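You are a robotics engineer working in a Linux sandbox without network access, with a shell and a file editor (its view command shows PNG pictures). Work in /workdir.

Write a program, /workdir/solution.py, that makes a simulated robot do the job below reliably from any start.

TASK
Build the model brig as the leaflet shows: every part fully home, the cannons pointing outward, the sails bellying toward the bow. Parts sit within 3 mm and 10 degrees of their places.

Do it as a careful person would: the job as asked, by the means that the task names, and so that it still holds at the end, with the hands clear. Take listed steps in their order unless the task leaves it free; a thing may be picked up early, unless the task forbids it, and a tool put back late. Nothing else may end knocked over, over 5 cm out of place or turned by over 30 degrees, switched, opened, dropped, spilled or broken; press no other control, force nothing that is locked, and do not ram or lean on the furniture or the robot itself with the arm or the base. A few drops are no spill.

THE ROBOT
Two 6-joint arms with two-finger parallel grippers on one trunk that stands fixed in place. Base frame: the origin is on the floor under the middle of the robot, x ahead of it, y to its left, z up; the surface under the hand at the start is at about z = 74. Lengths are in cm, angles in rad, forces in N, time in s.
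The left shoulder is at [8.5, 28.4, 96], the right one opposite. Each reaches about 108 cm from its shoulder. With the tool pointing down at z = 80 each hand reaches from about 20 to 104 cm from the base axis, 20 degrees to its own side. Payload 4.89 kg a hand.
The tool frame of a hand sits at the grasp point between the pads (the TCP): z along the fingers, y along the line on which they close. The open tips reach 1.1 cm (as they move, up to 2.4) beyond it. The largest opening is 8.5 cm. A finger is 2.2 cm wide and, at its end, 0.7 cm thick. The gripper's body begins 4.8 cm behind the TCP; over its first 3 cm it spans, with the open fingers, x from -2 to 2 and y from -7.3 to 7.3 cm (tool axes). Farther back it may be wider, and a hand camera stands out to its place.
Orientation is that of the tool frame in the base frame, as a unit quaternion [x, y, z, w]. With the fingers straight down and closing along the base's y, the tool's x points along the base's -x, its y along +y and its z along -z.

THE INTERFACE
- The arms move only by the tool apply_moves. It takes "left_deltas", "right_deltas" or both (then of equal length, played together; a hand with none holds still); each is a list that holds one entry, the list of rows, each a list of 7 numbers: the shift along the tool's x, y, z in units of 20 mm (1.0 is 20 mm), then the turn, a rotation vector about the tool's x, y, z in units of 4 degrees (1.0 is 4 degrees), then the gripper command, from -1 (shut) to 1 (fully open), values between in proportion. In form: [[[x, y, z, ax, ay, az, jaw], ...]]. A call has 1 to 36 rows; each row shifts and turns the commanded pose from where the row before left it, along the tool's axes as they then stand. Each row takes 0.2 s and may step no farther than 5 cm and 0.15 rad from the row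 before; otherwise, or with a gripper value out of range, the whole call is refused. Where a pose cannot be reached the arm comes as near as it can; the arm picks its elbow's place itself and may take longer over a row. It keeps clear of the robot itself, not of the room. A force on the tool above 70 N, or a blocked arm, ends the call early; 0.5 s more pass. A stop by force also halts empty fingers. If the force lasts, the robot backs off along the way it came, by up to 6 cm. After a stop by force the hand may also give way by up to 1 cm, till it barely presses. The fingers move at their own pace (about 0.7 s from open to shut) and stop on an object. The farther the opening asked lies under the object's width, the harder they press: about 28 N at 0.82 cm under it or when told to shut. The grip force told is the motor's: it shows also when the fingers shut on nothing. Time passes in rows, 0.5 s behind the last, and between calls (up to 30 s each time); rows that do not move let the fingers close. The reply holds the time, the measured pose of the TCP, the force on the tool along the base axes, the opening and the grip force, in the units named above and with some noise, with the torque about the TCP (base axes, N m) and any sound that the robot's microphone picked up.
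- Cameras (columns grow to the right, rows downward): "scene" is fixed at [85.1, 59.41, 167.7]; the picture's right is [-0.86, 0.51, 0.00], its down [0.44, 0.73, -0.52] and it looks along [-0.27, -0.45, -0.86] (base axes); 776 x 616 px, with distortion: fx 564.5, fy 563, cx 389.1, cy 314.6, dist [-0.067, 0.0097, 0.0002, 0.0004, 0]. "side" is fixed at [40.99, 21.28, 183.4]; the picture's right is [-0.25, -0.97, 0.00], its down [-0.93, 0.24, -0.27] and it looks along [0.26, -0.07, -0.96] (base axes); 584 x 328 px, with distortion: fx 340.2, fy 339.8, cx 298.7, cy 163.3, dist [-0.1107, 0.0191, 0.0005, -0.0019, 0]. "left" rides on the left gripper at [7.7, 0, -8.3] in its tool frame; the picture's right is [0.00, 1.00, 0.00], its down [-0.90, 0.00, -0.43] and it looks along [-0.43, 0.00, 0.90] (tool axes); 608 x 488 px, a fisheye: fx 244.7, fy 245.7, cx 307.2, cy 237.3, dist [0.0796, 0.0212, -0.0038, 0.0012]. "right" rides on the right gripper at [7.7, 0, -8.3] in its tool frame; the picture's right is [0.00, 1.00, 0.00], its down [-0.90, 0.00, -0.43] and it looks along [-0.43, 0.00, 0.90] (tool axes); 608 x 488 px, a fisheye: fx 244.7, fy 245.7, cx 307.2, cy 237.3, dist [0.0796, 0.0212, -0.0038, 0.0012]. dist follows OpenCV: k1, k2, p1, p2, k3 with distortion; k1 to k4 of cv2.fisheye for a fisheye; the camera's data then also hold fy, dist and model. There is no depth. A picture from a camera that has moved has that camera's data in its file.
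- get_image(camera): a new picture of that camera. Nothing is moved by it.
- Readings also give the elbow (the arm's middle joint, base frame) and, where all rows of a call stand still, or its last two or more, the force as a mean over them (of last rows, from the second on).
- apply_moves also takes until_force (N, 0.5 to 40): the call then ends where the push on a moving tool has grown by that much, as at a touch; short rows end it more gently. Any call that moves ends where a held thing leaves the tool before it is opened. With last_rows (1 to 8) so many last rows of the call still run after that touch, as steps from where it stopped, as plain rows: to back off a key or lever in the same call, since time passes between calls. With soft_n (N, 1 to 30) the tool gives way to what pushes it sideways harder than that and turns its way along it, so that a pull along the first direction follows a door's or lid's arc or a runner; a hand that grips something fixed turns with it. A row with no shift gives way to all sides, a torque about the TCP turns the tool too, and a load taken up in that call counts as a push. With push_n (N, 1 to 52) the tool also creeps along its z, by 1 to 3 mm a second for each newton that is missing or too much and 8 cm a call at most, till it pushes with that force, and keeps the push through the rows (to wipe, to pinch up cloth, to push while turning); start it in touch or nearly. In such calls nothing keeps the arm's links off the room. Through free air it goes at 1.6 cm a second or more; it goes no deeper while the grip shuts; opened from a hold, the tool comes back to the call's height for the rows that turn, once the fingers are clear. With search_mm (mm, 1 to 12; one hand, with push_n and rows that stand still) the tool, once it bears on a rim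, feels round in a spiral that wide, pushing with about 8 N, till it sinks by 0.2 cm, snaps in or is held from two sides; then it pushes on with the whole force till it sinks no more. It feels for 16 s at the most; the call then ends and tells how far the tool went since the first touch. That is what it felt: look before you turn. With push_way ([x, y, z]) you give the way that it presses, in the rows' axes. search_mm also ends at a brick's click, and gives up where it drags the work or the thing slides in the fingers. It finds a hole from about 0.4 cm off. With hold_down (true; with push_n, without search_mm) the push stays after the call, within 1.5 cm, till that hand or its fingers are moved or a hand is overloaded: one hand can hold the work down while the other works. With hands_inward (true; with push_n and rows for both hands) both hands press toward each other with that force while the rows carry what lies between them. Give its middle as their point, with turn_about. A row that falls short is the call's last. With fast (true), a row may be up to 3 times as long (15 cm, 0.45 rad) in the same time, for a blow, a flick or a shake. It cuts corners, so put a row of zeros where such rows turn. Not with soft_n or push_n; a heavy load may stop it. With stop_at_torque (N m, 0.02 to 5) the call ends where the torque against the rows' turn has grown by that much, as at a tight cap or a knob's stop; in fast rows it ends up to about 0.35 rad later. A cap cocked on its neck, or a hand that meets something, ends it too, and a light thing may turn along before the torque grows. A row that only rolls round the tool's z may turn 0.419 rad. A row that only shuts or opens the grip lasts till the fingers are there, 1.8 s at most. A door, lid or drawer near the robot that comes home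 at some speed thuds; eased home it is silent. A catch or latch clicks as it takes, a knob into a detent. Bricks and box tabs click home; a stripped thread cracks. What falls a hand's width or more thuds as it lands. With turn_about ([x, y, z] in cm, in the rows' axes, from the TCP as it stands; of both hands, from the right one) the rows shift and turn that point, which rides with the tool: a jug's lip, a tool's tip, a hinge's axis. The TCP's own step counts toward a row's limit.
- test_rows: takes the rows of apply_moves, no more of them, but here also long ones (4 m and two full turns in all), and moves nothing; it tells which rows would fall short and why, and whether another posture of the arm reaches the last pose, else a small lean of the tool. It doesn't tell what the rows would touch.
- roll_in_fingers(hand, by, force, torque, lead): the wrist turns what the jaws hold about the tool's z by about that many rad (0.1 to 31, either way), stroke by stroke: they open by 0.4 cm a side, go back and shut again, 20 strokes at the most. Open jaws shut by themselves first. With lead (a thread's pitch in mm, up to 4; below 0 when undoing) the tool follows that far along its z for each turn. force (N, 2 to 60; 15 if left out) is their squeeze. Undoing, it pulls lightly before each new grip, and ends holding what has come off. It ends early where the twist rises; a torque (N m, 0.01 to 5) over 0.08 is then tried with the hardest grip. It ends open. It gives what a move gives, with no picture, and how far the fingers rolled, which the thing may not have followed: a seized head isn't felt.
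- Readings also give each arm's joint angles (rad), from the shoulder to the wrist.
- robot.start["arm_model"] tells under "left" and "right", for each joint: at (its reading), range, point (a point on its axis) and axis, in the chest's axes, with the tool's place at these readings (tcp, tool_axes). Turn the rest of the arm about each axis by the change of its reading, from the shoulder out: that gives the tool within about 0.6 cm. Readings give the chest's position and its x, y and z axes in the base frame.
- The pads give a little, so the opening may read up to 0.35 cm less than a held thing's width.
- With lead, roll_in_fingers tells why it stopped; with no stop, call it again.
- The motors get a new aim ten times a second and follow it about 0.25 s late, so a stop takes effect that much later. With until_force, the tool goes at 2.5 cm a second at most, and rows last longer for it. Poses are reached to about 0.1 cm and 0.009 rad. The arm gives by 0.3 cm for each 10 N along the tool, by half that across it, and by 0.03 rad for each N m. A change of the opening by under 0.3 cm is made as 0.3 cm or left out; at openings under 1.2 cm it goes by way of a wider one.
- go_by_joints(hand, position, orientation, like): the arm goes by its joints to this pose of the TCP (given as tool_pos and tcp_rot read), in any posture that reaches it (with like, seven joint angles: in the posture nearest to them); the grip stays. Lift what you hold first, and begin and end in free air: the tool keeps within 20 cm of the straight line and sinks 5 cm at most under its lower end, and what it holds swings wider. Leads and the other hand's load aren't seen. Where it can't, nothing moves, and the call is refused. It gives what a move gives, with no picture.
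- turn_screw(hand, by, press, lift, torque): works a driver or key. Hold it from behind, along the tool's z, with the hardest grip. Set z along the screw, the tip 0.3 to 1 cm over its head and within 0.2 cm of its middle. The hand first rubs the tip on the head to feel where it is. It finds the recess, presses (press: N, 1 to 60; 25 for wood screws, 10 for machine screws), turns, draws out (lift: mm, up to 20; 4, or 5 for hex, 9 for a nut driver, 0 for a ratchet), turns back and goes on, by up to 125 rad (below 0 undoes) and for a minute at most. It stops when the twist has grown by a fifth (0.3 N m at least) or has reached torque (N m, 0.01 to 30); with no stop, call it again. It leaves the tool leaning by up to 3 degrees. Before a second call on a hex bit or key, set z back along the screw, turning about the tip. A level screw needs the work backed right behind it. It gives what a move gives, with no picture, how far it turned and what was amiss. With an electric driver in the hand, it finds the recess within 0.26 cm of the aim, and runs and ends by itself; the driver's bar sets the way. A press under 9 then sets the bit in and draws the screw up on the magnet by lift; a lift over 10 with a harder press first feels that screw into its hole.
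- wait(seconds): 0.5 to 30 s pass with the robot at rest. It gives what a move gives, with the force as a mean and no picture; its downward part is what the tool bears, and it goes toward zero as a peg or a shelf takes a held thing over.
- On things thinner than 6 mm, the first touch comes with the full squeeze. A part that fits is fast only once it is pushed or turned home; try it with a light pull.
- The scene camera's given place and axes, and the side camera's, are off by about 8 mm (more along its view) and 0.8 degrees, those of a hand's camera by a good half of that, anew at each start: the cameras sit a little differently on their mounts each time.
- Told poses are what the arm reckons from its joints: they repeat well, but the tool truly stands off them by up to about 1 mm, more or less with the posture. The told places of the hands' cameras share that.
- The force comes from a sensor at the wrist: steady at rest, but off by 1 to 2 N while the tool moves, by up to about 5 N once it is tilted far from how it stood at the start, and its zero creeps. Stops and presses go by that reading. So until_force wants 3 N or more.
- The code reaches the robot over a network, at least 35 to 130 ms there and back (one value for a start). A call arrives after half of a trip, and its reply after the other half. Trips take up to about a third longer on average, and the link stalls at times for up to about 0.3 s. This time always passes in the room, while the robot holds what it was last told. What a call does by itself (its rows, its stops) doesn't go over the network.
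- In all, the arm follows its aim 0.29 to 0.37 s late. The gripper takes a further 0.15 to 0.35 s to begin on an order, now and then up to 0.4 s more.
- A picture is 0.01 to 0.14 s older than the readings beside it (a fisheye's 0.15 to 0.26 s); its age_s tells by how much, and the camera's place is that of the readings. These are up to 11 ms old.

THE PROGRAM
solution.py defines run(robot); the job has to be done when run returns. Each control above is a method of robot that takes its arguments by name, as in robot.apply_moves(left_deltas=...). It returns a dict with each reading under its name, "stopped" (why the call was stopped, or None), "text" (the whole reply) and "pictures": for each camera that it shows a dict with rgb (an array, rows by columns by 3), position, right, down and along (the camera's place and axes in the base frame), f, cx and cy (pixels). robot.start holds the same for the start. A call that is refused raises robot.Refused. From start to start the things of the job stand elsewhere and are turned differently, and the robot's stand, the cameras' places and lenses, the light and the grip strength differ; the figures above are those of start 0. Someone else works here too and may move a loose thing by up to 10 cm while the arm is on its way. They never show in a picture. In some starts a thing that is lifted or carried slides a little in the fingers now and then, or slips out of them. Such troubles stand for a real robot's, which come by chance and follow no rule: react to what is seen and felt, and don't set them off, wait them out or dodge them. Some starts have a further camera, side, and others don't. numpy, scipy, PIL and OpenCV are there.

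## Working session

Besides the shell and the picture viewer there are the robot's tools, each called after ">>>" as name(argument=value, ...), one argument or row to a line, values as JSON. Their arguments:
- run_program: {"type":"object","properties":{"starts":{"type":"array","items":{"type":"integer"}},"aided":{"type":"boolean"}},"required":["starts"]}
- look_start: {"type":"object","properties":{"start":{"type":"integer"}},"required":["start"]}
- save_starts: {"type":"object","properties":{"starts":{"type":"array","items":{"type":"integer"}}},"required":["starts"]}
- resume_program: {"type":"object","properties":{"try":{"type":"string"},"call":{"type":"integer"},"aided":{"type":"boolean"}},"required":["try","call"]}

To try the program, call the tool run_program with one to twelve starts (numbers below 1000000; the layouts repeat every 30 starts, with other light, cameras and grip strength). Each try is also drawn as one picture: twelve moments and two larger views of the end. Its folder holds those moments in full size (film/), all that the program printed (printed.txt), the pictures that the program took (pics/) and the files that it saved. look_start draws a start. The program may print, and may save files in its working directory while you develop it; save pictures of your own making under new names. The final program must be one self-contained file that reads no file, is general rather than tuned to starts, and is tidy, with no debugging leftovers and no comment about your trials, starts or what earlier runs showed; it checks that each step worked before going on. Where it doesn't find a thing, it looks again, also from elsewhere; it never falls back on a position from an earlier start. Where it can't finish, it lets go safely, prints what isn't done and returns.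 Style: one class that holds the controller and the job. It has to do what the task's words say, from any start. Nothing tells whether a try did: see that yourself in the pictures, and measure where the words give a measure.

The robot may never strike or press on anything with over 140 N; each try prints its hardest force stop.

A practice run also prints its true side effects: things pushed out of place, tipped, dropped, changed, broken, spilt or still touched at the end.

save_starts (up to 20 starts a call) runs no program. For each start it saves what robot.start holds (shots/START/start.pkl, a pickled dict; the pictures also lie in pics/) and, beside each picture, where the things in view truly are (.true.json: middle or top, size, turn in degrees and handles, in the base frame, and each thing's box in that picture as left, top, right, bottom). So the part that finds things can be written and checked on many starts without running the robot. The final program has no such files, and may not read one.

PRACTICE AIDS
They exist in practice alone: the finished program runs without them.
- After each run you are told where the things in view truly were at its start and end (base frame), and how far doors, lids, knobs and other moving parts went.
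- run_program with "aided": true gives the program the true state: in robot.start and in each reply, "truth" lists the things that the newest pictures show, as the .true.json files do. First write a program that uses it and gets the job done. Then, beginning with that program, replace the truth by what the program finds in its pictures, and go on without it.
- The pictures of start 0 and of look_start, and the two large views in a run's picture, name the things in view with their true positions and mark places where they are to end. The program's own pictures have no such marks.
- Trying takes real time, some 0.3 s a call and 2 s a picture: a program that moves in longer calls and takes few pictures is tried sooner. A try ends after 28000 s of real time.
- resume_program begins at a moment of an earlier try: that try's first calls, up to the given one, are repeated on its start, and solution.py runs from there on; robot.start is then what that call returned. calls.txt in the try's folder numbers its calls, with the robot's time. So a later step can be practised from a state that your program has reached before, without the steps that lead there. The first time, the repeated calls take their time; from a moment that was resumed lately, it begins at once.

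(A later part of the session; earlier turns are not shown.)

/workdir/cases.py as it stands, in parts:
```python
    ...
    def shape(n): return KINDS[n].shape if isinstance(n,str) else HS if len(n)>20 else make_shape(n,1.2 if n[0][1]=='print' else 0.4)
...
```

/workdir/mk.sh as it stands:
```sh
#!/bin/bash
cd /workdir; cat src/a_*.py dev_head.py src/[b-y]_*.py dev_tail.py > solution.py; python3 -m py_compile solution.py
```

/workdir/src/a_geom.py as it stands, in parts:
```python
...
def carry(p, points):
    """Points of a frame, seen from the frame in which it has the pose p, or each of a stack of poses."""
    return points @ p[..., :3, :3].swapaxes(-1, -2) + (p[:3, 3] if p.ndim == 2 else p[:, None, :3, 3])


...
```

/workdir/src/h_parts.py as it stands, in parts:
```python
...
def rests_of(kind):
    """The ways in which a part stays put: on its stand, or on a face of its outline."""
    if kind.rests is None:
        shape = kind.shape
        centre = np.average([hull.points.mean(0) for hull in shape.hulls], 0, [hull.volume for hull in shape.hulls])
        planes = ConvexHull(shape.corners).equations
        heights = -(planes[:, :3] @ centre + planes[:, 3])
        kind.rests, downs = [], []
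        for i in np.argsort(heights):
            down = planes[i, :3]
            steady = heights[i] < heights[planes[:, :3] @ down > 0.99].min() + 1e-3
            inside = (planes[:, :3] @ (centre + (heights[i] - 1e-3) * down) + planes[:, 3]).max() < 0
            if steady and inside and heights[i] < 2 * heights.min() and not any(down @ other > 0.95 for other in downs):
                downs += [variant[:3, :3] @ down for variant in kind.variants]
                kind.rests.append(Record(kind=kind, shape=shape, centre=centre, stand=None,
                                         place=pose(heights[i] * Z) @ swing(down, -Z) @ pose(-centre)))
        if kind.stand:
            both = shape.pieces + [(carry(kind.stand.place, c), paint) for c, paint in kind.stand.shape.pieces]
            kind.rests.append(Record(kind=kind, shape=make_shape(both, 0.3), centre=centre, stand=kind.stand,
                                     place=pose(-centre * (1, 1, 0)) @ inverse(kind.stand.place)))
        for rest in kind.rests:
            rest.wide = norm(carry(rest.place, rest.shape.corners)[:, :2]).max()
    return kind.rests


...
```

```bash
cd /workdir && python3 - <<'E'
s=open('src/h_parts.py').read()
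old="""            both = shape.pieces + [(carry(kind.stand.place, c), paint) for c, paint in kind.stand.shape.pieces]
"""
new="""            foot, paint = kind.stand.shape.pieces[0]
            both = shape.pieces + [(carry(kind.stand.place, foot), paint)]
"""
assert old in s
open('src/h_parts.py','w').write(s.replace(old,new))
E
./mk.sh; python3 t8.py 027_start1003 023_start79 & python3 t8.py 021_start88 028_start1014; wait; cat dev_tail.py; cat sl.sh
```

```text
021_start88 cpu 17.1 n 17 unsure 5 extra [('pennant', [63.0, -49.0, 75.0], 1.0, 5, 0.51)]
027_start1003 cpu 17.3 n 17 unsure 2 extra [('pennant', [56.0, -27.0, 75.0], 1.0, 11, 0.53)]
028_start1014 cpu 16.0 n 17 unsure 3 extra [('pennant', [49.0, -38.0, 75.0], 1.0, 9, 0.44)]
023_start79 cpu 16.2 n 17 unsure 3 extra [('pennant', [48.0, -16.0, 75.0], 1.0, 11, 0.35)] 
      topmast tilt 0/0 ang 11 d [-0.09  0.04 -0.04] sc 32 sh 0.45 sure True

import pickle, time, builtins, traceback
np.set_printoptions(precision=2, suppress=True, linewidth=200)
_log = open('log.txt', 'w')
def log(*a): builtins.print(*[round(float(x), 3) if isinstance(x, (float, np.floating)) else x for x in a], file=_log, flush=True)
NAMES={'ship cannon':'cannon','ship boat':'boat','ship helm':'helm','thick mast':'mast'}
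def truth_place(x):
    n=NAMES.get(x['name'],x['name']); c=x['centre']; z=x['foot_top_z'][0]; p=pose((c[0],c[1],z))@spin(Z,x['yaw'])
    if n=='cannon': p=p@spin(Z,180)@pose((0,-0.75,0))
    if n=='pennant': p=p@pose((-1.3,0,0))
    if 'sail' in n:
        p=p@pose((-0.8,0,0)); p[2,3]=x['foot_top_z'][1]-1.72
    return n,p
def brief(p): return f'{p[:3,3]} {np.degrees(turn_of(p)).round(1)}'

class Spy:
    def __init__(s, robot): s.r=robot; s.start=robot.start; s.Refused=robot.Refused; s.n=0; s.shots=[]; s.cases=[]; s.truth={}; s.last=robot.start; s.keep(robot.start); s.t=0
    def keep(s, r):
        for x in r.get('truth') or []: s.truth[x['name'],tuple(x['centre'])]=x
    def apply_moves(s, **k):
        r=s.r.apply_moves(**k); s.n+=1; h='left' if 'left_deltas' in k else 'right'; s.last=r
        o={a:b for a,b in k.items() if 'deltas' not in a and a!='push_way'}
        log(f"  [{s.n}] t={r['clock']:.0f}",h[0],len(k[h+'_deltas'][0]),o or '',np.array(r[h+'_tool_pos']),'F',r[h+'_contact_force'],'w',r[h+'_grip_width'],(r['stopped'] or '')[:150])
        for k2 in r:
            if 'sound' in k2 or 'heard' in k2: log('SOUND',k2,r[k2])
        return r
    def get_image(s, camera):
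        r=s.r.get_image(camera=camera); s.n+=1; s.keep(r)
        p=dict(r['pictures'][camera]); p['cam']=camera; p['last']={k:v for k,v in s.last.items() if k not in('pictures','arm_model','truth')}; p['truth']=r.get('truth'); p['n']=s.n
        p['rgb']=cv2.imencode('.png',p['rgb'],[cv2.IMWRITE_PNG_COMPRESSION,1])[1]
        s.shots.append(p); log(f'  [{s.n}] picture',len(s.shots)-1,camera)
        return r

def show(x): return brief(x) if isinstance(x,np.ndarray) and x.shape==(4,4) else x
def about(t): return f'{t.kind.name} {brief(t.place)} up {t.place[2,2]:.2f} sc {t.score:.0f} sh {t.share:.2f} {"sure" if t.sure else "UNSURE"}'
class Dev(BrigBuilder):
    def note(self,*a):
        if a[0] is not None: log(*map(show,a))
    def snap(self,hand):
        v=super().snap(hand); v.n=len(self.robot.shots)-1; s=self.robot.shots[-1]
        s['world']=[(t.kind.name if t.kind else 'hull' if t is self.hull else None,t.place.copy(),t.loose) for t in self.things]
        s['load']=self.load[hand] and (self.load[hand].kind.name,self.load[hand].grip.copy())
        return v
    def refit_load(self,hand,view,below):
        a=self.load[hand].grip; super().refit_load(hand,view,below); b=self.load[hand].grip
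        log('refit_load',0,'shift',b[:3,3]-a[:3,3],'turn',np.degrees(turn_of(b@inverse(a))))
    def discover(self,views,ground,kind=None):
        m=[k.name for k in self.missing()]
        self.robot.cases.append(dict(views=[v.n for v in views],low=ground.low,high=ground.high,kind=kind and kind.name,missing=m,mat=self.mat,world=[(t.kind.name if t.kind else t.shape.pieces,t.place) for t in self.things]))
        f=super().discover(views,ground,kind); log('DISCOVER',len(views),'views, case',len(self.robot.cases)-1,'views, missing',m if len(m)<9 else len(m),'cpu',time.process_time())
        for t in f: log('   found',about(t))
        return f
    def forget_gone(self,views):
        g=super().forget_gone(views)
        if g: log('GONE',[about(t) for t in g])
        return g
    def carry_out(self,p):
        x=p.thing; log('=====',x.kind.name,'SEAT' if p.seat else 'RELAY',brief(x.place),p.hand,'cost',p.cost,'w',p.width,p.opening,p.release,'tool',brief(p.tool),'cpu',time.process_time())
        self.seating=bool(p.seat); ok=super().carry_out(p)
        if not ok: log('FAILED',x.kind.name)
        return ok
    def go(self,hand,goal):
        x=self.load[hand]
        if 'DROP' in globals() and x and self.seating and x.kind.name not in self.dropped:
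            self.dropped.add(x.kind.name); poses=self.route(hand,goal)
            if poses and self.rng.random()<DROP:
                n=max(2,int(len(poses)*self.rng.uniform(*WHEN))); self.follow(hand,poses[:n])
                log('DROPPING',x.kind.name,'rel hull',(self.tool(hand)@x.grip-self.hull.place)[:3,3]); self.set_jaw(hand,x.width+2.5); self.set_jaw(hand,0); return False
        return super().go(hand,goal)
    def push_home(self,hand,place,search):
        x,up=self.load[hand],place[:3,2]; mode='plain'
        if 'SPOIL' in globals() and x.kind.name not in self.spoilt:
            self.spoilt.add(x.kind.name); mode=self.rng.choice(['plain','search','leave'],p=SPOIL if x.kind.depth<1 else (0.5,0.5,0))
            if mode!='plain':
                a=self.rng.normal()*0.5+self.rng.choice([0,np.pi]); t=self.tool(hand); r=self.rng.uniform(0.12,0.25)+0.15*(mode=='leave')
                d=r*(np.cos(a)*unit(np.cross(t[:3,1],up))+np.sin(a)*t[:3,1]*(mode=='search' or self.rng.random()<0.4)); log('SPOIL',mode,d); self.settle_at(hand,nudged(t,d),up)
        if mode!='leave': return super().push_home(hand,place,search)
        self.move(hand,nudged(self.tool(hand),-1.4*up),0.12,until_force=6); self.press(hand,-up,10); self.press(hand,-up,2); return True
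    def push_free(self,thing):
        log('PUSH_FREE',about(thing)); ok=super().push_free(thing); log('PUSHED_FREE',ok,brief(thing.place)); return ok
    def step_out(self,hand):
        ok=super().step_out(hand); log('STEP_OUT',ok); return ok
    def route(self,hand,goal):
        r=super().route(hand,goal)
        if not r: log('NO ROUTE',hand,brief(goal))
        return r
for _n in ('examine','rescan','sweep','refind_ship','set_down','inspect'):
    def _f(self,*a,_n=_n,**k): log(_n.upper()); return getattr(BrigBuilder,_n)(self,*a,**k)
    setattr(Dev,_n,_f)
def run(robot):
    spy=Spy(robot); d=Dev(spy)
    if 'SKIP' in globals():
        d.inspect=lambda:0; fill=d.fill
        d.fill=lambda seats: seats[0].kind.name in SKIP or fill(seats[:1] if 'ONE' in globals() else seats)
    d.dropped=set(); d.spoilt=set(); d.rng=np.random.default_rng(int(1000*sum(robot.start['left_tool_pos']))+sum(int(p['rgb'].sum()) for p in robot.start['pictures'].values()))
    if 'DROP' in globals():
        fill0=d.fill; d.inspect=lambda:0
        def fill1(seats):
            ok=fill0(seats)
            if not ok: log('STEP FAILED',seats[0].kind.name)
            return ok or not seats[0].kind.stand and not seats[0].under
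        d.fill=fill1
    if 'CLOSE' in globals():
        ins=d.inspect
        def ins1():
            ok=ins(); log('CLOSE')
            for s in d.seats[:7]+d.seats[-2:]:
                if s.part: d.shows(s.part,[],s.part.clarity/3)
            return ok
        d.inspect=ins1
    try: d.build()
    except Exception: log(traceback.format_exc()); raise
    finally:
        for i in range(0,len(spy.shots),60): pickle.dump(spy.shots[i:i+60],open(f'shots{i//60:02d}.pkl','wb'))
        pickle.dump(dict(shots=[],cases=spy.cases,mount=d.mount,hull=d.hull.place,mat=d.mat,truth=list(spy.truth.values())),open('shots.pkl','wb')); log('cpu',time.process_time())
cd /workdir; python3 sumlog.py $(ls runs | grep "^$1") | sed 's/EXAMINE stray [^F]*F:/EX:/g; s/EXAMINE F:/EX:/g; s/ sc [0-9]*//g; s/ UNSURE/?/g; s/ sure//g; s/ up 1.00//g; s/stopped in row [0-9]* ([a-z]* hand): //; s/; the commanded pose i//' | grep -v '^ hull 0.[89][0-9]* calibrated 0.[89][0-9]* calibrated 0.[89][0-9]* SWEEP\( EX:[^E]*\)*$' | grep -v '^t[0-9]* [a-z ]* S . c[0-9.]* w[0-9.]*: A0.[3-9][0-9] L0.[3-9][0-9] [RS][0-9/.]* t[0-9.]* s\(-0.[012]\|0.0\)[0-9] L0.[3-9][0-9] p15:\(-0.[012]\|0.0\)[0-9] H[0-9.]*\( P-\?0.0[0-9]\)\?\( EX:[^E]*\)*$' | cut -c1-${2:-330}
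```

```bash
cd /workdir && cat src/n_survey.py src/i_stray.py
```

```text
    # ---- finding things

    def find_ship(self, ahead):
        """Finds the hull, and from its deck how each hand's camera sits. Gives the pictures taken."""
        self.mount = dict.fromkeys(HANDS, np.eye(4))
        views = [self.look('right', np.array([ahead, y, DECK_TOP]), 35, 0) for y in (-8, 18)]
        place, match = find_hull(list(filter(None, views)))
        self.note('hull', match, place)
        if match < 0.55:
            return []
        self.hull.place, views, places = place, [], []
        with self.keeping_high():
            for hand in HANDS[::-1]:
                own = []
                for x, *stance in ((0, 27, 0, 0), (4, 21, -80, 0), (-8, 22, -30, 25), (-4, 21, 80, 0), (6, 22, 30, 25)):
                    own += filter(None, [self.look(hand, carry(place, x * X), *stance)])
                if len(own) < 3:
                    return []
                fitted, self.mount[hand], share = calibrate(own, find_hull(own, place)[0])
                self.note('calibrated', share)
                if share < 0.5:
                    return []
                views, places = views + own, places + [fitted]
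        apart = inverse(places[0]) @ places[1]
        self.hull.place = places[0] @ pose(apart[:3, 3] / 2, turn_of(apart) / 2)
        self.add(self.hull)
        return views

    @contextlib.contextmanager
    def keeping_high(self, kind=None):
        """Keeps the hands above whatever may stand about the hull unseen, and above a part of this kind on its deck."""
        height = np.clip(kind.shape.corners[:, 2].max() if kind else 0, 5, None)
        guard = fixture(make_shape([(box(100, 40, -8, 5, 0, -5), 'mat'), (box(40, 10, 4, height + 0.1), 'mat')], 2),
                        self.hull.place)
        for hand in HANDS:
            if self.tool(hand)[2, 3] < DECK_TOP + height + 5:
                self.go(hand, self.raised(hand, self.tool(hand), DECK_TOP + height + 6))
        self.add(guard)
        try:
            yield
        finally:
            self.remove(guard)

    def sweep(self, spread=1.0, yaw=0, kind=None):
        """Pictures from all over the mat, or spread wider."""
        spots = {'left': [(-8, 0), (-8, 19), (-8, 38), (10, 38), (10, 19)],
                 'right': [(10, 0), (10, -19), (10, -38), (-8, -38), (-8, -19)]}
        with self.keeping_high(kind):
            views = [self.look(hand, carry(self.mat, np.array([x, y, 0]) * spread), 26, yaw)
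                     for hand in HANDS for x, y in spots[hand]]
        return list(filter(None, views))

    def survey(self):
        """Finds the hull, the mat, the leaflet and the parts. Tells whether the hull was found."""
        views = self.find_ship(62) or self.find_ship(74) or self.find_ship(50)
        if views:
            self.mat = find_mat(views, self.hull.place)
            views += self.sweep()
            self.mat = find_mat(views, self.hull.place)
            place, match = find_leaflet(views, self.mat)
            if match > 0.6:
                self.add(fixture(make_shape(leaflet_pieces(), 1.2), place))
            self.discover(views, bench_ground(self.mat, self.mat[:3, 3], MAT_HALF + 13))
        return bool(views)

    def loose(self, kind=None):
        return [thing for thing in self.things if thing.loose and (kind is None or thing.kind is kind)]

    def missing(self):
        """The kinds of the parts that are neither in their seats nor known to lie anywhere."""
        kinds = []
        for seats in self.steps:
            count = sum(seat.part is None for seat in seats) - len(self.loose(seats[0].kind))
            kinds += [seats[0].kind] * count
        return kinds

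    def lacks(self, kind):
        return any(other is kind for other in self.missing())

    def discover(self, views, ground, kind=None):
        """Looks on some ground for the missing parts; one of this kind may also lie anyhow. Gives those found."""
        found = find_parts(self.missing(), views, ground, self.solids()) if views and self.missing() else []
        rival = min((thing for thing in found if thing.kind is kind), key=lambda thing: thing.share, default=None)
        if len(views) > 1 and self.lacks(kind) and not (rival and rival.sure and rival.share > 0.5):
            plain = [(thing.rest.shape, thing.place) for thing in found if thing is not rival]
            stray = find_stray(kind, views, ground, self.solids() + plain)
            self.note('stray', *[t and f'{t.score:.0f}/{t.share:.2f}' for t in (stray, rival)])
            if stray and not (rival and stray.merit < (1.5 if lie_alike(stray, rival) else 1.25) * rival.merit):
                found = [thing for thing in found if thing is not rival] + [stray]
        for thing in found:
            self.add(thing)
            stand = thing.rest.stand
            if stand and not any(shape is stand.shape and norm(place[:2, 3] - thing.place[:2, 3]) < 1.5
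                                 for shape, place in self.solids()):
                self.add(fixture(stand.shape, thing.place @ stand.place))
        return found

    def forget_gone(self, views):
        """Forgets the loose parts whose places these pictures show to be bare. Gives those parts."""
        gone = []
        for thing in self.loose():
            centre = carry(thing.place, thing.rest.centre)
            near = [view for view in views if norm(view.pose[:3, 3] - centre) < 35 and sees(view, centre[None])[0]]
            if near:
                others = self.solids(thing)
                charts = [make_chart(view, bench_ground(self.mat, centre, 0), others) for view in near]
                score = rate(thing.rest, thing.place[None], charts, trust(charts, np.float32([centre]), 4))[0]
                if score < -1.5 and fit_part(thing, near, others)[1] < 0.42:
                    self.remove(thing)
                    gone.append(thing)
        return gone

    def pictures(self, point, stances, past=()):
        """Pictures about a point from these stances (offset, distance, yaw, tilt), by the nearer hand if it can."""
        for hand in sorted(HANDS, key=lambda hand: norm(self.tool(hand)[:3, 3] - point)):
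            views = list(filter(None, [self.look(hand, point + offset, *stance, past) for offset, *stance in stances]))
            if len(views) > 1:
                break
        return views

    def look_round(self, point, away, tilt, past=()):
        """Pictures of a spot from three sides."""
        return self.pictures(point, [(0, away, yaw, tilt) for yaw in (-55, 0, 55)], past)

    def examine(self, thing):
        """Looks closely at a part whose lie is in doubt, and finds it anew."""
        centre = carry(thing.place, thing.rest.centre)
        views = self.look_round(centre, 12 + 1.5 * thing.shape.radius, 33, self.solids(thing))
        self.remove(thing)
        found = self.discover(views, bench_ground(self.mat, centre, 7), thing.kind)
        for other in found:
            other.sure = True
        if not any(other.kind is thing.kind for other in found):
            self.rescan(centre, thing.kind)

    def rescan(self, point, kind):
        """Looks afresh at everything about a spot, where a part of this kind may have got to."""
        point = np.array([*point[:2], MAT_TOP])
        stances = [((-4, -4, 0), 26, 25, 15), ((9, -8, 0), 26, 60, 0),
                   ((9, 8, 0), 26, -60, 0), ((-4, 4, 0), 26, -25, 15)]
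        with self.keeping_high(kind):
            views = self.pictures(point, stances)
        self.forget_gone(views)
        self.discover(views, bench_ground(self.mat, point, 17), kind)

    def search(self, kind):
        """Looks for a part of this kind all over the bench, ever wider, and closely along the ship."""
        for spread, yaw in ((1.0, 0), (1.3, 45), (0.8, -45)):
            if self.lacks(kind):
                views = self.sweep(spread, yaw, kind)
                self.forget_gone(views)
                for thing in self.loose():
                    if spread > 1 and (not thing.sure or kind.alike and thing.kind.alike):
                        self.remove(thing)
                self.discover(views, bench_ground(self.mat, self.mat[:3, 3], MAT_HALF + 20))
            for x in (-9, 9, 28, -28):
                if self.lacks(kind):
                    self.rescan(carry(self.hull.place, spread * x * X), kind)

    def shift_ship(self, change):
        for thing in [self.hull] + [seat.part for seat in self.seats if seat.part]:
            self.relocate(thing, change @ thing.place)

    def sight_deck(self, view, at, others):
        """Corrects the ship's pose by the pockets' rims about a point. Tells whether they were there."""
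        stiffness, moved = springs((0.2, 0.2, 0.01), (0.02, 0.02, 0.5)), np.zeros(6)
        for reach in (6, 3, 2, 1.5):
            hull = nudged(self.hull.place, moved[:3], moved[3:], at)
            rims, gain, miss, clear = measure_rims(view, hull, reach, others)
            weights = 1 / (1 + (norm(rims - at) / 7) ** 2)
            moved += solve_robustly(np.c_[gain, np.cross(rims - at, gain)], miss, clear * weights, stiffness, moved,
                                    0.3 * reach)
        share = (weights * clear * (abs(miss) < 1)).sum() / (weights.sum() + 3)
        self.note('rims', len(rims), share, moved)
        if share > 0.25:
            self.shift_ship(nudged(np.eye(4), moved[:3], moved[3:], at))
        return share > 0.25

    def refind_ship(self, hand):
        """Finds the ship anew, as far as it is built, when it is not where it was."""
        was = self.hull.place
        views = list(filter(None, [self.look(hand, was[:3, 3], 32, yaw, 10) for yaw in (-40, 40)]))
        ship = make_shape(hull_pieces() + pieces_on(seat for seat in self.seats if seat.part), 0.8)
        rough, stiffness = find_hull(views, was)[0], springs((1, 1, 0.002), (0.002, 0.002, 3))
        fits = [fit_edges(ship, start, views, stiffness, reaches=(8, 8, 6, 4, 3, 2, 1.5))
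                for start in [was] + [nudged(rough, 0.5 * way) for way in (X, -X, Y, -Y)]]
        place, share = max(fits, key=lambda fit: fit[1])
        self.note('ship', *[f'{(p - was)[:2, 3]} {s:.2f}' for p, s in fits])
        if share > 0.25:
            self.shift_ship(place @ inverse(was))

def distinct(kind, places, scores, most):
    """The best of these poses, leaving out those that lie much like a better one."""
    probes = kind.shape.middle + 0.7 * kind.shape.radius * np.eye(3)
    marks = np.array([carry(places @ variant, probes) for variant in kind.variants])
    kept, left = [], np.argsort(-scores)[:30 * most]
    while len(left) and len(kept) < most:
        kept.append(left[0])
        left = left[norm(marks[:, left] - marks[0, left[0]]).max(2).min(0) > 0.35 * kind.shape.radius]
    return places[kept]


def footing(shape, places, ground, others):
    """For poses near each other: 1 where the shape just touches something, down to 0.4 where it floats or sinks in."""
    points = carry(places, shape.cloud[::len(shape.cloud) // 60])
    depth = ground.height(points) - points[..., 2]
    for other, place in others:
        if norm(points[0] - carry(place, other.middle)).min() < other.radius + 2:
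            outside = distance(other, carry(inverse(place), points.reshape(-1, 3)))
            depth = np.maximum(depth, -outside.reshape(depth.shape))
    return np.interp(abs(depth.max(1) - 0.05), (0.35, 1.2), (1, 0.4))


def scattered(shape, charts, ground, others, count, noise):
    """Poses at random, with the shape's skin on spots over the bench and the things that show its colours."""
    floor = level_grid((ground.low + ground.high) / 2, ground.high - ground.low, 0.5, TABLE_TOP).reshape(-1, 3)
    spots = np.vstack([floor] + [carry(place, other.cloud) for other, place in others])
    spots = spots[((spots[:, :2] > ground.low) & (spots[:, :2] < ground.high)).all(1)].repeat(4, 0)
    spots = np.float32(spots + noise.uniform((-0.4, -0.4, 0.2), (0.4, 0.4, 2.5 + shape.radius / 2), spots.shape))
    odds = evidence_table()[:, np.unique(shape.skin_paint)].max(1)
    weights = np.mean([np.minimum(odds[read_chart(chart, spots)], 2) for chart in charts], 0, float).clip(0.01) ** 4
    places = np.repeat(np.eye(4)[None], count, 0)
    places[:, :3, :3] = Rotation.from_quat(noise.normal(size=(count, 4))).as_matrix()
    places[:, :3, 3] = (noise.choice(spots, count, p=weights / weights.sum())
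                        - carry(places, noise.choice(shape.skin_at, (count, 1)))[:, 0])
    return places


def stray_candidates(kind, views, ground, others):
    """The likeliest lies of a part, bred from random ones and fitted by their edges."""
    charts, noise = [make_chart(view, ground, others) for view in views], np.random.default_rng(0)
    rest, shape = rests_of(kind)[0], kind.shape

    def merit(places):
        return rate(rest, places, charts, 1 / len(charts), 150) * footing(shape, places, ground, others)

    places = scattered(shape, charts, ground, others, 20000, noise)
    scores = np.hstack([rate(rest, batch, charts, 1, 90) for batch in np.split(places, 10)])
    for most, size in zip(np.geomspace(300, 30, 12, dtype=int), np.geomspace(0.4 + shape.radius / 8, 0.12, 12)):
        places = distinct(kind, places, scores, most)
        broods = np.array([shaken_about(place, rest, size, 30, 1, noise) for place in places])
        scores = np.array([merit(brood) for brood in broods])
        places, scores = broods[range(len(broods)), scores.argmax(1)], scores.max(1)

    def fitted(place):
        place, share = fit_edges(shape, place, views, springs([0.5] * 3, [10] * 3), others,
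                                 reaches=(8, 6, 4, 3, 2, 1.5))
        score = merit(place[None])[0]
        return Record(kind=kind, shape=shape, place=place, loose=True, upright=False, rest=rest, sure=False,
                      views=views, share=share, score=score, merit=score * (0.1 + share))

    things = [fitted(place) for place in [*distinct(kind, places, scores, 10), *kind.last_seen]]
    for _ in range(2):
        best = max(things, key=lambda thing: thing.merit)
        things += [fitted(best.place @ pose(part * size))
                   for size in np.diag(np.ptp(shape.corners, axis=0)) for part in (-0.15, -0.075, 0.075, 0.15)]
    return things


def is_aloft(thing):
    """Whether a loose part has come to lie as high as the deck."""
    return not thing.rest.stand and thing.place[2, 3] > DECK_TOP - 1


def find_stray(kind, views, ground, others):
    """Looks for a part that may lie anyhow: on the deck, or propped up by something. None if none shows."""
    things = stray_candidates(kind, views, ground, others)
    best = max(things, key=lambda thing: thing.merit)
    return best if best.share > 0.37 and best.score > 2 else None
```

>>> run_program(
  starts=[1055,1056,1057,1058,1059,1060,1061,1062,1063,1064],
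)

```text
start 1055: the program ran to its end; ended at 1104 s after 546 calls; force stops 0; side effects: none; picture: runs/040_start1055/film.png
truly, at the start (base frame, cm): ship cannon middle [41.6, 9.6, 75.3], turned -169.0 degrees; ship cannon middle [45.1, 3.3, 76.1], turned -29.0 degrees; ship cannon middle [50.7, 5.0, 76.1], turned -88.0 degrees; ship cannon middle [55.9, 1.5, 76.1], turned -6.0 degrees; deck house middle [45.7, -25.3, 76.7], turned -11.0 degrees; ship boat middle [52.0, -11.3, 76.0], turned 177.0 degrees; ship helm middle [51.4, -52.8, 74.9], turned -103.0 degrees; thick mast middle [71.0, -37.0, 80.9], turned -90.0 degrees; wide sail middle [68.0, 31.2, 78.9], turned -90.0 degrees; topmast middle [47.8, -47.3, 79.5], turned -143.0 degrees; narrow sail middle [52.0, 31.2, 79.1], turned -90.0 degrees; pennant middle [50.0, -33.9, 76.8], turned -166.0 degrees; thick mast middle [71.0, -44.0, 80.9], turned -90.0 degrees; wide sail middle [68.0, 23.7, 78.9], turned -90.0 degrees; topmast middle [59.2, -43.0, 79.5], turned -144.0 degrees; narrow sail middle [52.0, 23.7, 79.1], turned -90.0 degrees
truly, at the end (base frame, cm): ship cannon middle [68.7, -8.9, 82.9], turned 90.0 degrees; ship cannon middle [61.3, -9.0, 82.9], turned -90.0 degrees; ship cannon middle [61.3, -0.5, 82.9], turned -90.0 degrees; ship cannon middle [68.7, -0.5, 82.9], turned 90.0 degrees; deck house middle [65.0, 8.3, 83.5], turned 90.0 degrees; ship boat middle [65.0, -4.8, 82.8], turned -90.0 degrees; ship helm middle [65.0, 13.4, 83.6], turned 91.0 degrees; thick mast middle [65.0, -13.5, 86.1], turned -90.0 degrees; wide sail middle [65.0, -14.4, 88.0], turned -90.0 degrees; topmast middle [65.1, -13.5, 95.6], turned -180.0 degrees; narrow sail middle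 [65.1, 2.4, 96.4], turned -90.0 degrees; pennant middle [65.1, -14.9, 101.0], turned -89.0 degrees; thick mast middle [65.0, 3.3, 86.1], turned -90.0 degrees; wide sail middle [65.0, 2.5, 88.0], turned -90.0 degrees; topmast middle [65.0, 3.2, 95.6], turned -90.0 degrees; narrow sail middle [65.1, -14.4, 96.4], turned -90.0 degrees
The brig is built.

start 1056: the program ran to its end; ended at 928 s after 438 calls; force stops 0; side effects: none; picture: runs/040_start1056/film.png
truly, at the start (base frame, cm): ship cannon middle [59.9, 12.1, 76.1], turned -20.0 degrees; ship cannon middle [60.4, -20.6, 76.1], turned 122.0 degrees; ship cannon middle [66.1, -5.8, 76.1], turned -132.0 degrees; ship cannon middle [60.7, -0.6, 76.1], turned -81.0 degrees; deck house middle [53.8, -19.8, 76.7], turned 116.0 degrees; ship boat middle [65.9, 4.2, 76.0], turned -75.0 degrees; ship helm middle [65.7, -21.3, 76.8], turned 126.0 degrees; thick mast middle [81.0, -37.0, 80.9], turned -90.0 degrees; wide sail middle [78.0, 31.2, 78.9], turned -90.0 degrees; topmast middle [69.0, -42.1, 79.5], turned -137.0 degrees; narrow sail middle [62.0, 31.2, 79.1], turned -90.0 degrees; pennant middle [77.1, -33.6, 76.8], turned -85.0 degrees; thick mast middle [81.0, -44.0, 80.9], turned -90.0 degrees; wide sail middle [78.0, 23.7, 78.9], turned -90.0 degrees; topmast middle [86.1, -44.6, 79.5], turned 3.0 degrees; narrow sail middle [62.0, 23.7, 79.1], turned -90.0 degrees
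truly, at the end (base frame, cm): ship cannon middle [71.3, -0.5, 82.9], turned -91.0 degrees; ship cannon middle [78.7, -9.0, 82.9], turned 90.0 degrees; ship cannon middle [78.7, -0.5, 82.9], turned 91.0 degrees; ship cannon middle [71.3, -9.0, 82.9], turned -90.0 degrees; deck house middle [75.0, 8.3, 83.5], turned 90.0 degrees; ship boat middle [75.0, -4.8, 82.8], turned 90.0 degrees; ship helm middle [75.0, 13.4, 83.6], turned 90.0 degrees; thick mast middle [75.0, -13.5, 86.1], turned -90.0 degrees; wide sail middle [75.0, 2.4, 88.0], turned -90.0 degrees; topmast middle [75.0, -13.6, 95.6], turned -90.0 degrees; narrow sail middle [75.0, 2.3, 96.4], turned -90.0 degrees; pennant middle [75.1, 1.8, 101.0], turned -89.0 degrees; thick mast middle [75.0, 3.3, 86.1], turned -90.0 degrees; wide sail middle [75.1, -14.4, 88.0], turned -90.0 degrees; topmast middle [75.0, 3.2, 95.6], turned 0.0 degrees; narrow sail middle [75.1, -14.4, 96.4], turned -90.0 degrees
The brig is built.

start 1057: the program ran to its end; ended at 932 s after 457 calls; force stops 0; side effects: none; picture: runs/040_start1057/film.png
truly, at the start (base frame, cm): ship cannon middle [48.7, 27.9, 76.1], turned 39.0 degrees; ship cannon middle [51.9, 16.7, 76.1], turned -88.0 degrees; ship cannon middle [55.3, 2.0, 76.1], turned -29.0 degrees; ship cannon middle [61.2, 14.7, 76.1], turned -180.0 degrees; deck house middle [52.6, -9.6, 76.7], turned -140.0 degrees; ship boat middle [61.6, 2.6, 76.0], turned -96.0 degrees; ship helm middle [51.4, -3.4, 76.8], turned 91.0 degrees; thick mast middle [76.0, -27.0, 80.9], turned -90.0 degrees; wide sail middle [73.0, 41.2, 78.9], turned -90.0 degrees; topmast middle [49.5, -28.9, 79.5], turned -18.0 degrees; narrow sail middle [57.0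, 41.2, 79.1], turned -90.0 degrees; pennant middle [71.0, -38.4, 76.8], turned 8.0 degrees; thick mast middle [76.0, -34.0, 80.9], turned -90.0 degrees; wide sail middle [73.0, 33.7, 78.9], turned -90.0 degrees; topmast middle [54.9, -35.7, 79.5], turned -4.0 degrees; narrow sail middle [57.0, 33.7, 79.1], turned -90.0 degrees
truly, at the end (base frame, cm): ship cannon middle [73.7, 9.5, 82.9], turned 90.0 degrees; ship cannon middle [66.3, 1.0, 82.9], turned -90.0 degrees; ship cannon middle [66.3, 9.5, 82.9], turned -90.0 degrees; ship cannon middle [73.7, 1.0, 82.9], turned 90.0 degrees; deck house middle [70.0, 18.3, 83.5], turned 90.0 degrees; ship boat middle [70.0, 5.2, 82.8], turned -90.0 degrees; ship helm middle [70.0, 23.4, 83.6], turned 91.0 degrees; thick mast middle [70.0, 13.3, 86.1], turned -90.0 degrees; wide sail middle [70.0, 12.4, 88.0], turned -90.0 degrees; topmast middle [70.0, 13.2, 95.6], turned 0.0 degrees; narrow sail middle [70.0, 12.4, 96.4], turned -90.0 degrees; pennant middle [70.1, 11.8, 101.0], turned -90.0 degrees; thick mast middle [70.0, -3.5, 86.1], turned -90.0 degrees; wide sail middle [70.0, -4.4, 88.0], turned -90.0 degrees; topmast middle [70.0, -3.6, 95.6], turned 0.0 degrees; narrow sail middle [70.0, -4.4, 96.4], turned -90.0 degrees
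The brig is built.

start 1058: the program ran to its end; ended at 1144 s after 527 calls; force stops 0; side effects: none; picture: runs/040_start1058/film.png
truly, at the start (base frame, cm): ship cannon middle [50.3, 31.8, 76.1], turned -113.0 degrees; ship cannon middle [49.9, 21.2, 76.1], turned -71.0 degrees; ship cannon middle [59.9, 20.6, 76.1], turned -57.0 degrees; ship cannon middle [55.7, 14.4, 76.1], turned -81.0 degrees; deck house middle [54.6, -1.9, 76.7], turned 42.0 degrees; ship boat middle [56.4, 10.2, 76.0], turned -166.0 degrees; ship helm middle [52.2, -13.5, 76.8], turned -118.0 degrees; thick mast middle [76.0, -22.0, 80.9], turned -90.0 degrees; wide sail middle [73.0, 46.2, 78.9], turned -90.0 degrees; topmast middle [58.9, -30.9, 79.5], turned 110.0 degrees; narrow sail middle [57.0, 46.2, 79.1], turned -90.0 degrees; pennant middle [62.9, -20.5, 76.8], turned 127.0 degrees; thick mast middle [76.0, -29.0, 80.9], turned -90.0 degrees; wide sail middle [73.0, 38.7, 78.9], turned -90.0 degrees; topmast middle [52.6, -24.2, 79.5], turned -153.0 degrees; narrow sail middle [57.0, 38.7, 79.1], turned -90.0 degrees
truly, at the end (base frame, cm): ship cannon middle [73.6, 6.0, 82.9], turned 90.0 degrees; ship cannon middle [66.3, 6.0, 82.9], turned -90.0 degrees; ship cannon middle [73.6, 14.5, 82.9], turned 91.0 degrees; ship cannon middle [66.2, 14.5, 82.9], turned -90.0 degrees; deck house middle [69.8, 23.3, 83.5], turned -90.0 degrees; ship boat middle [69.9, 10.2, 82.8], turned 90.0 degrees; ship helm middle [69.8, 28.4, 83.6], turned -90.0 degrees; thick mast middle [69.9, 18.3, 86.1], turned -90.0 degrees; wide sail middle [69.9, 17.4, 88.0], turned -90.0 degrees; topmast middle [70.0, 1.4, 95.6], turned 91.0 degrees; narrow sail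 middle [69.9, 17.4, 96.4], turned -89.0 degrees; pennant middle [69.9, 16.9, 101.0], turned -89.0 degrees; thick mast middle [70.0, 1.5, 86.1], turned -89.0 degrees; wide sail middle [70.0, 0.6, 88.0], turned -90.0 degrees; topmast middle [69.9, 18.2, 95.5], turned -89.0 degrees; narrow sail middle [70.1, 0.6, 96.4], turned -89.0 degrees
The brig is built.

start 1059: the program ran to its end; ended at 880 s after 411 calls; force stops 0; side effects: none; picture: runs/040_start1059/film.png
truly, at the start (base frame, cm): ship cannon middle [57.6, 22.0, 76.1], turned -72.0 degrees; ship cannon middle [67.9, -12.3, 76.1], turned -23.0 degrees; ship cannon middle [72.3, 9.3, 76.1], turned -173.0 degrees; ship cannon middle [71.1, 3.0, 76.1], turned 36.0 degrees; deck house middle [58.6, -9.9, 76.7], turned 82.0 degrees; ship boat middle [66.5, -3.5, 76.0], turned -84.0 degrees; ship helm middle [67.8, 13.0, 76.8], turned -2.0 degrees; thick mast middle [86.0, -32.0, 80.9], turned -90.0 degrees; wide sail middle [83.0, 36.2, 78.9], turned -90.0 degrees; topmast middle [89.0, -43.9, 79.5], turned -25.0 degrees; narrow sail middle [67.0, 36.2, 79.1], turned -90.0 degrees; pennant middle [73.5, -43.2, 76.8], turned -171.0 degrees; thick mast middle [86.0, -39.0, 80.9], turned -90.0 degrees; wide sail middle [83.0, 28.7, 78.9], turned -90.0 degrees; topmast middle [90.5, -34.0, 79.5], turned -179.0 degrees; narrow sail middle [67.0, 28.7, 79.1], turned -90.0 degrees
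truly, at the end (base frame, cm): ship cannon middle [76.3, 4.5, 82.9], turned -91.0 degrees; ship cannon middle [76.3, -4.0, 82.9], turned -90.0 degrees; ship cannon middle [83.7, -4.0, 82.9], turned 90.0 degrees; ship cannon middle [83.7, 4.5, 82.9], turned 90.0 degrees; deck house middle [80.0, 13.3, 83.5], turned 90.0 degrees; ship boat middle [80.0, 0.2, 82.8], turned -90.0 degrees; ship helm middle [80.0, 18.4, 83.6], turned 90.0 degrees; thick mast middle [80.0, 8.3, 86.1], turned -90.0 degrees; wide sail middle [80.0, 7.4, 88.0], turned -90.0 degrees; topmast middle [80.0, -8.5, 95.5], turned 0.0 degrees; narrow sail middle [80.1, 7.4, 96.4], turned -90.0 degrees; pennant middle [80.0, -9.9, 101.0], turned -90.0 degrees; thick mast middle [80.0, -8.5, 86.1], turned -90.0 degrees; wide sail middle [80.0, -9.4, 88.0], turned -90.0 degrees; topmast middle [80.1, 8.2, 95.6], turned -180.0 degrees; narrow sail middle [80.1, -9.4, 96.4], turned -90.0 degrees
The brig is built.

start 1060: the program ran to its end; ended at 849 s after 412 calls; force stops 0; side effects: none; picture: runs/040_start1060/film.png
truly, at the start (base frame, cm): ship cannon middle [43.6, 53.7, 76.1], turned 136.0 degrees; ship cannon middle [37.8, 23.5, 76.1], turned -43.0 degrees; ship cannon middle [45.7, 20.0, 76.1], turned -88.0 degrees; ship cannon middle [50.9, 8.2, 76.1], turned 43.0 degrees; deck house middle [40.3, -1.1, 76.7], turned 30.0 degrees; ship boat middle [48.8, 1.8, 76.0], turned 84.0 degrees; ship helm middle [38.5, -7.4, 76.8], turned 117.0 degrees; thick mast middle [66.0, -22.0, 80.9], turned -90.0 degrees; wide sail middle [63.0, 46.2, 78.9], turned -90.0 degrees; topmast middle [43.9, -27.2, 79.5], turned -125.0 degrees; narrow sail middle [47.0,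 46.2, 79.1], turned -90.0 degrees; pennant middle [72.5, -18.8, 76.8], turned 48.0 degrees; thick mast middle [66.0, -29.0, 80.9], turned -90.0 degrees; wide sail middle [63.0, 38.7, 78.9], turned -90.0 degrees; topmast middle [61.1, -23.8, 79.5], turned 108.0 degrees; narrow sail middle [47.0, 38.7, 79.1], turned -90.0 degrees
truly, at the end (base frame, cm): ship cannon middle [63.7, 6.0, 82.9], turned 90.0 degrees; ship cannon middle [63.7, 14.5, 82.9], turned 90.0 degrees; ship cannon middle [56.3, 6.0, 82.9], turned -90.0 degrees; ship cannon middle [56.3, 14.5, 82.9], turned -90.0 degrees; deck house middle [60.0, 23.3, 83.5], turned -90.0 degrees; ship boat middle [60.0, 10.2, 82.8], turned 90.0 degrees; ship helm middle [60.0, 28.4, 83.6], turned -90.0 degrees; thick mast middle [60.0, 18.3, 86.1], turned -90.0 degrees; wide sail middle [60.1, 17.4, 88.0], turned -90.0 degrees; topmast middle [60.0, 18.2, 95.6], turned -90.0 degrees; narrow sail middle [60.0, 17.4, 96.4], turned -90.0 degrees; pennant middle [60.1, 0.0, 101.0], turned -90.0 degrees; thick mast middle [60.0, 1.5, 86.1], turned -90.0 degrees; wide sail middle [60.0, 0.7, 88.0], turned -90.0 degrees; topmast middle [60.0, 1.4, 95.6], turned 90.0 degrees; narrow sail middle [60.1, 0.6, 96.4], turned -90.0 degrees
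The brig is built.

start 1061: the program ran to its end; ended at 837 s after 390 calls; force stops 0; side effects: none; picture: runs/040_start1061/film.png
truly, at the start (base frame, cm): ship cannon middle [45.6, 7.6, 76.1], turned -112.0 degrees; ship cannon middle [55.2, 30.3, 76.1], turned -135.0 degrees; ship cannon middle [53.5, 19.6, 76.1], turned -121.0 degrees; ship cannon middle [55.5, 12.3, 76.1], turned -97.0 degrees; deck house middle [46.7, 0.4, 76.7], turned -33.0 degrees; ship boat middle [53.7, 7.2, 76.0], turned 15.0 degrees; ship helm middle [45.4, -7.4, 76.8], turned 64.0 degrees; thick mast middle [71.0, -22.0, 80.9], turned -90.0 degrees; wide sail middle [68.0, 46.2, 78.9], turned -90.0 degrees; topmast middle [63.5, -31.1, 79.5], turned -56.0 degrees; narrow sail middle [52.0, 46.2, 79.1], turned -90.0 degrees; pennant middle [46.1, -20.1, 76.8], turned 23.0 degrees; thick mast middle [71.0, -29.0, 80.9], turned -90.0 degrees; wide sail middle [68.0, 38.7, 78.9], turned -90.0 degrees; topmast middle [54.6, -16.2, 79.5], turned -141.0 degrees; narrow sail middle [52.0, 38.7, 79.1], turned -90.0 degrees
truly, at the end (base frame, cm): ship cannon middle [61.3, 6.0, 82.9], turned -90.0 degrees; ship cannon middle [68.7, 14.5, 82.9], turned 90.0 degrees; ship cannon middle [61.3, 14.5, 82.9], turned -90.0 degrees; ship cannon middle [68.7, 6.0, 82.9], turned 91.0 degrees; deck house middle [65.0, 23.3, 83.5], turned 90.0 degrees; ship boat middle [65.0, 10.2, 82.8], turned -90.0 degrees; ship helm middle [65.0, 28.4, 83.6], turned 90.0 degrees; thick mast middle [65.0, 18.3, 86.1], turned -90.0 degrees; wide sail middle [65.1, 17.4, 88.0], turned -90.0 degrees; topmast middle [65.1, 1.4, 95.6], turned -90.0 degrees; narrow sail middle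 [65.1, 17.4, 96.4], turned -90.0 degrees; pennant middle [65.1, 16.8, 101.0], turned -90.0 degrees; thick mast middle [65.0, 1.5, 86.1], turned -90.0 degrees; wide sail middle [65.1, 0.6, 88.0], turned -90.0 degrees; topmast middle [65.1, 18.2, 95.6], turned -90.0 degrees; narrow sail middle [65.1, 0.5, 96.4], turned -90.0 degrees
The brig is built.

start 1062: the program ran to its end; ended at 851 s after 410 calls; force stops 0; side effects: none; picture: runs/040_start1062/film.png
truly, at the start (base frame, cm): ship cannon middle [83.9, 35.4, 75.4], turned 49.0 degrees; ship cannon middle [56.5, -9.8, 76.1], turned -14.0 degrees; ship cannon middle [59.3, 12.5, 76.1], turned 90.0 degrees; ship cannon middle [58.0, 4.7, 76.1], turned -87.0 degrees; deck house middle [50.3, 12.0, 76.7], turned 80.0 degrees; ship boat middle [57.1, -0.4, 76.0], turned 165.0 degrees; ship helm middle [48.8, 4.0, 76.8], turned 113.0 degrees; thick mast middle [76.0, -27.0, 80.9], turned -90.0 degrees; wide sail middle [73.0, 41.2, 78.9], turned -90.0 degrees; topmast middle [63.4, -23.6, 79.5], turned 173.0 degrees; narrow sail middle [57.0, 41.2, 79.1], turned -90.0 degrees; pennant middle [49.9, -22.4, 76.8], turned -146.0 degrees; thick mast middle [76.0, -34.0, 80.9], turned -90.0 degrees; wide sail middle [73.0, 33.7, 78.9], turned -90.0 degrees; topmast middle [68.0, -29.5, 79.5], turned -10.0 degrees; narrow sail middle [57.0, 33.7, 79.1], turned -90.0 degrees
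truly, at the end (base frame, cm): ship cannon middle [73.7, 1.0, 82.9], turned 91.0 degrees; ship cannon middle [66.3, 9.5, 82.9], turned -90.0 degrees; ship cannon middle [73.7, 9.5, 82.9], turned 90.0 degrees; ship cannon middle [66.3, 1.0, 82.9], turned -90.0 degrees; deck house middle [70.0, 18.3, 83.5], turned 90.0 degrees; ship boat middle [70.0, 5.2, 82.8], turned 90.0 degrees; ship helm middle [70.0, 23.4, 83.6], turned -90.0 degrees; thick mast middle [70.0, 13.3, 86.1], turned -90.0 degrees; wide sail middle [70.0, 12.4, 88.0], turned -90.0 degrees; topmast middle [70.1, -3.6, 95.6], turned -180.0 degrees; narrow sail middle [70.1, 12.4, 96.4], turned -90.0 degrees; pennant middle [70.1, -5.0, 101.0], turned -90.0 degrees; thick mast middle [70.0, -3.5, 86.1], turned -90.0 degrees; wide sail middle [70.0, -4.4, 88.0], turned -90.0 degrees; topmast middle [70.0, 13.2, 95.5], turned 0.0 degrees; narrow sail middle [70.1, -4.5, 96.4], turned -90.0 degrees
The brig is built.

start 1063: the program ran to its end; ended at 884 s after 417 calls; force stops 0; side effects: none; picture: runs/040_start1063/film.png
truly, at the start (base frame, cm): ship cannon middle [58.8, 29.3, 76.1], turned 91.0 degrees; ship cannon middle [54.0, 14.3, 76.1], turned 173.0 degrees; ship cannon middle [67.0, 9.0, 76.1], turned -8.0 degrees; ship cannon middle [60.7, 9.4, 76.1], turned -81.0 degrees; deck house middle [59.0, -10.3, 76.7], turned -7.0 degrees; ship boat middle [64.2, -1.5, 76.0], turned -4.0 degrees; ship helm middle [72.9, -39.2, 76.8], turned 154.0 degrees; thick mast middle [81.0, -27.0, 80.9], turned -90.0 degrees; wide sail middle [78.0, 41.2, 78.9], turned -90.0 degrees; topmast middle [67.7, -28.0, 79.5], turned -5.0 degrees; narrow sail middle [62.0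, 41.2, 79.1], turned -90.0 degrees; pennant middle [76.0, -33.4, 76.8], turned -179.0 degrees; thick mast middle [81.0, -34.0, 80.9], turned -90.0 degrees; wide sail middle [78.0, 33.7, 78.9], turned -90.0 degrees; topmast middle [64.6, -35.4, 79.5], turned 123.0 degrees; narrow sail middle [62.0, 33.7, 79.1], turned -90.0 degrees
truly, at the end (base frame, cm): ship cannon middle [78.7, 1.0, 82.9], turned 90.0 degrees; ship cannon middle [71.3, 1.0, 82.9], turned -90.0 degrees; ship cannon middle [78.7, 9.5, 82.9], turned 90.0 degrees; ship cannon middle [71.4, 9.5, 82.9], turned -90.0 degrees; deck house middle [75.0, 18.3, 83.5], turned -90.0 degrees; ship boat middle [75.0, 5.3, 82.8], turned -90.0 degrees; ship helm middle [75.0, 23.5, 83.6], turned 90.0 degrees; thick mast middle [75.0, 13.3, 86.1], turned -90.0 degrees; wide sail middle [75.0, 12.5, 88.0], turned -90.0 degrees; topmast middle [75.1, -3.5, 95.5], turned 0.0 degrees; narrow sail middle [75.0, 12.4, 96.4], turned -90.0 degrees; pennant middle [75.1, -4.9, 101.0], turned -90.0 degrees; thick mast middle [75.0, -3.5, 86.1], turned -90.0 degrees; wide sail middle [75.0, -4.4, 88.0], turned -90.0 degrees; topmast middle [75.0, 13.2, 95.6], turned 90.0 degrees; narrow sail middle [75.1, -4.4, 96.4], turned -90.0 degrees
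The brig is built.

start 1064: the program ran to its end; ended at 874 s after 430 calls; force stops 0; side effects: none; picture: runs/040_start1064/film.png
truly, at the start (base frame, cm): ship cannon middle [46.7, 14.0, 75.3], turned 9.0 degrees; ship cannon middle [60.2, 28.5, 76.1], turned 27.0 degrees; ship cannon middle [59.4, 18.8, 76.1], turned -42.0 degrees; ship cannon middle [55.7, 14.4, 76.1], turned -81.0 degrees; deck house middle [59.9, -1.3, 76.7], turned 151.0 degrees; ship boat middle [58.9, 7.7, 76.0], turned -56.0 degrees; ship helm middle [48.4, -4.5, 76.8], turned 107.0 degrees; thick mast middle [76.0, -22.0, 80.9], turned -90.0 degrees; wide sail middle [73.0, 46.2, 78.9], turned -90.0 degrees; topmast middle [69.9, -25.7, 79.5], turned 52.0 degrees; narrow sail middle [57.0, 46.2, 79.1], turned -90.0 degrees; pennant middle [85.0, -22.0, 74.7], turned 66.0 degrees; thick mast middle [76.0, -29.0, 80.9], turned -90.0 degrees; wide sail middle [73.0, 38.7, 78.9], turned -90.0 degrees; topmast middle [49.9, -21.4, 79.5], turned 61.0 degrees; narrow sail middle [57.0, 38.7, 79.1], turned -90.0 degrees
truly, at the end (base frame, cm): ship cannon middle [66.3, 14.5, 82.9], turned -90.0 degrees; ship cannon middle [73.7, 14.5, 82.9], turned 90.0 degrees; ship cannon middle [73.7, 6.0, 82.9], turned 91.0 degrees; ship cannon middle [66.3, 6.0, 82.9], turned -90.0 degrees; deck house middle [70.0, 23.3, 83.5], turned 90.0 degrees; ship boat middle [70.0, 10.2, 82.8], turned -90.0 degrees; ship helm middle [70.0, 28.4, 83.6], turned 90.0 degrees; thick mast middle [70.0, 18.3, 86.1], turned -90.0 degrees; wide sail middle [70.0, 17.4, 88.0], turned -90.0 degrees; topmast middle [70.1, 1.4, 95.6], turned 90.0 degrees; narrow sail middle [70.1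, 17.4, 96.4], turned -90.0 degrees; pennant middle [70.1, 16.8, 101.0], turned -90.0 degrees; thick mast middle [70.0, 1.5, 86.1], turned -90.0 degrees; wide sail middle [70.1, 0.6, 88.0], turned -90.0 degrees; topmast middle [70.1, 18.2, 95.6], turned 90.0 degrees; narrow sail middle [70.1, 0.5, 96.4], turned -90.0 degrees
The brig is built.
```

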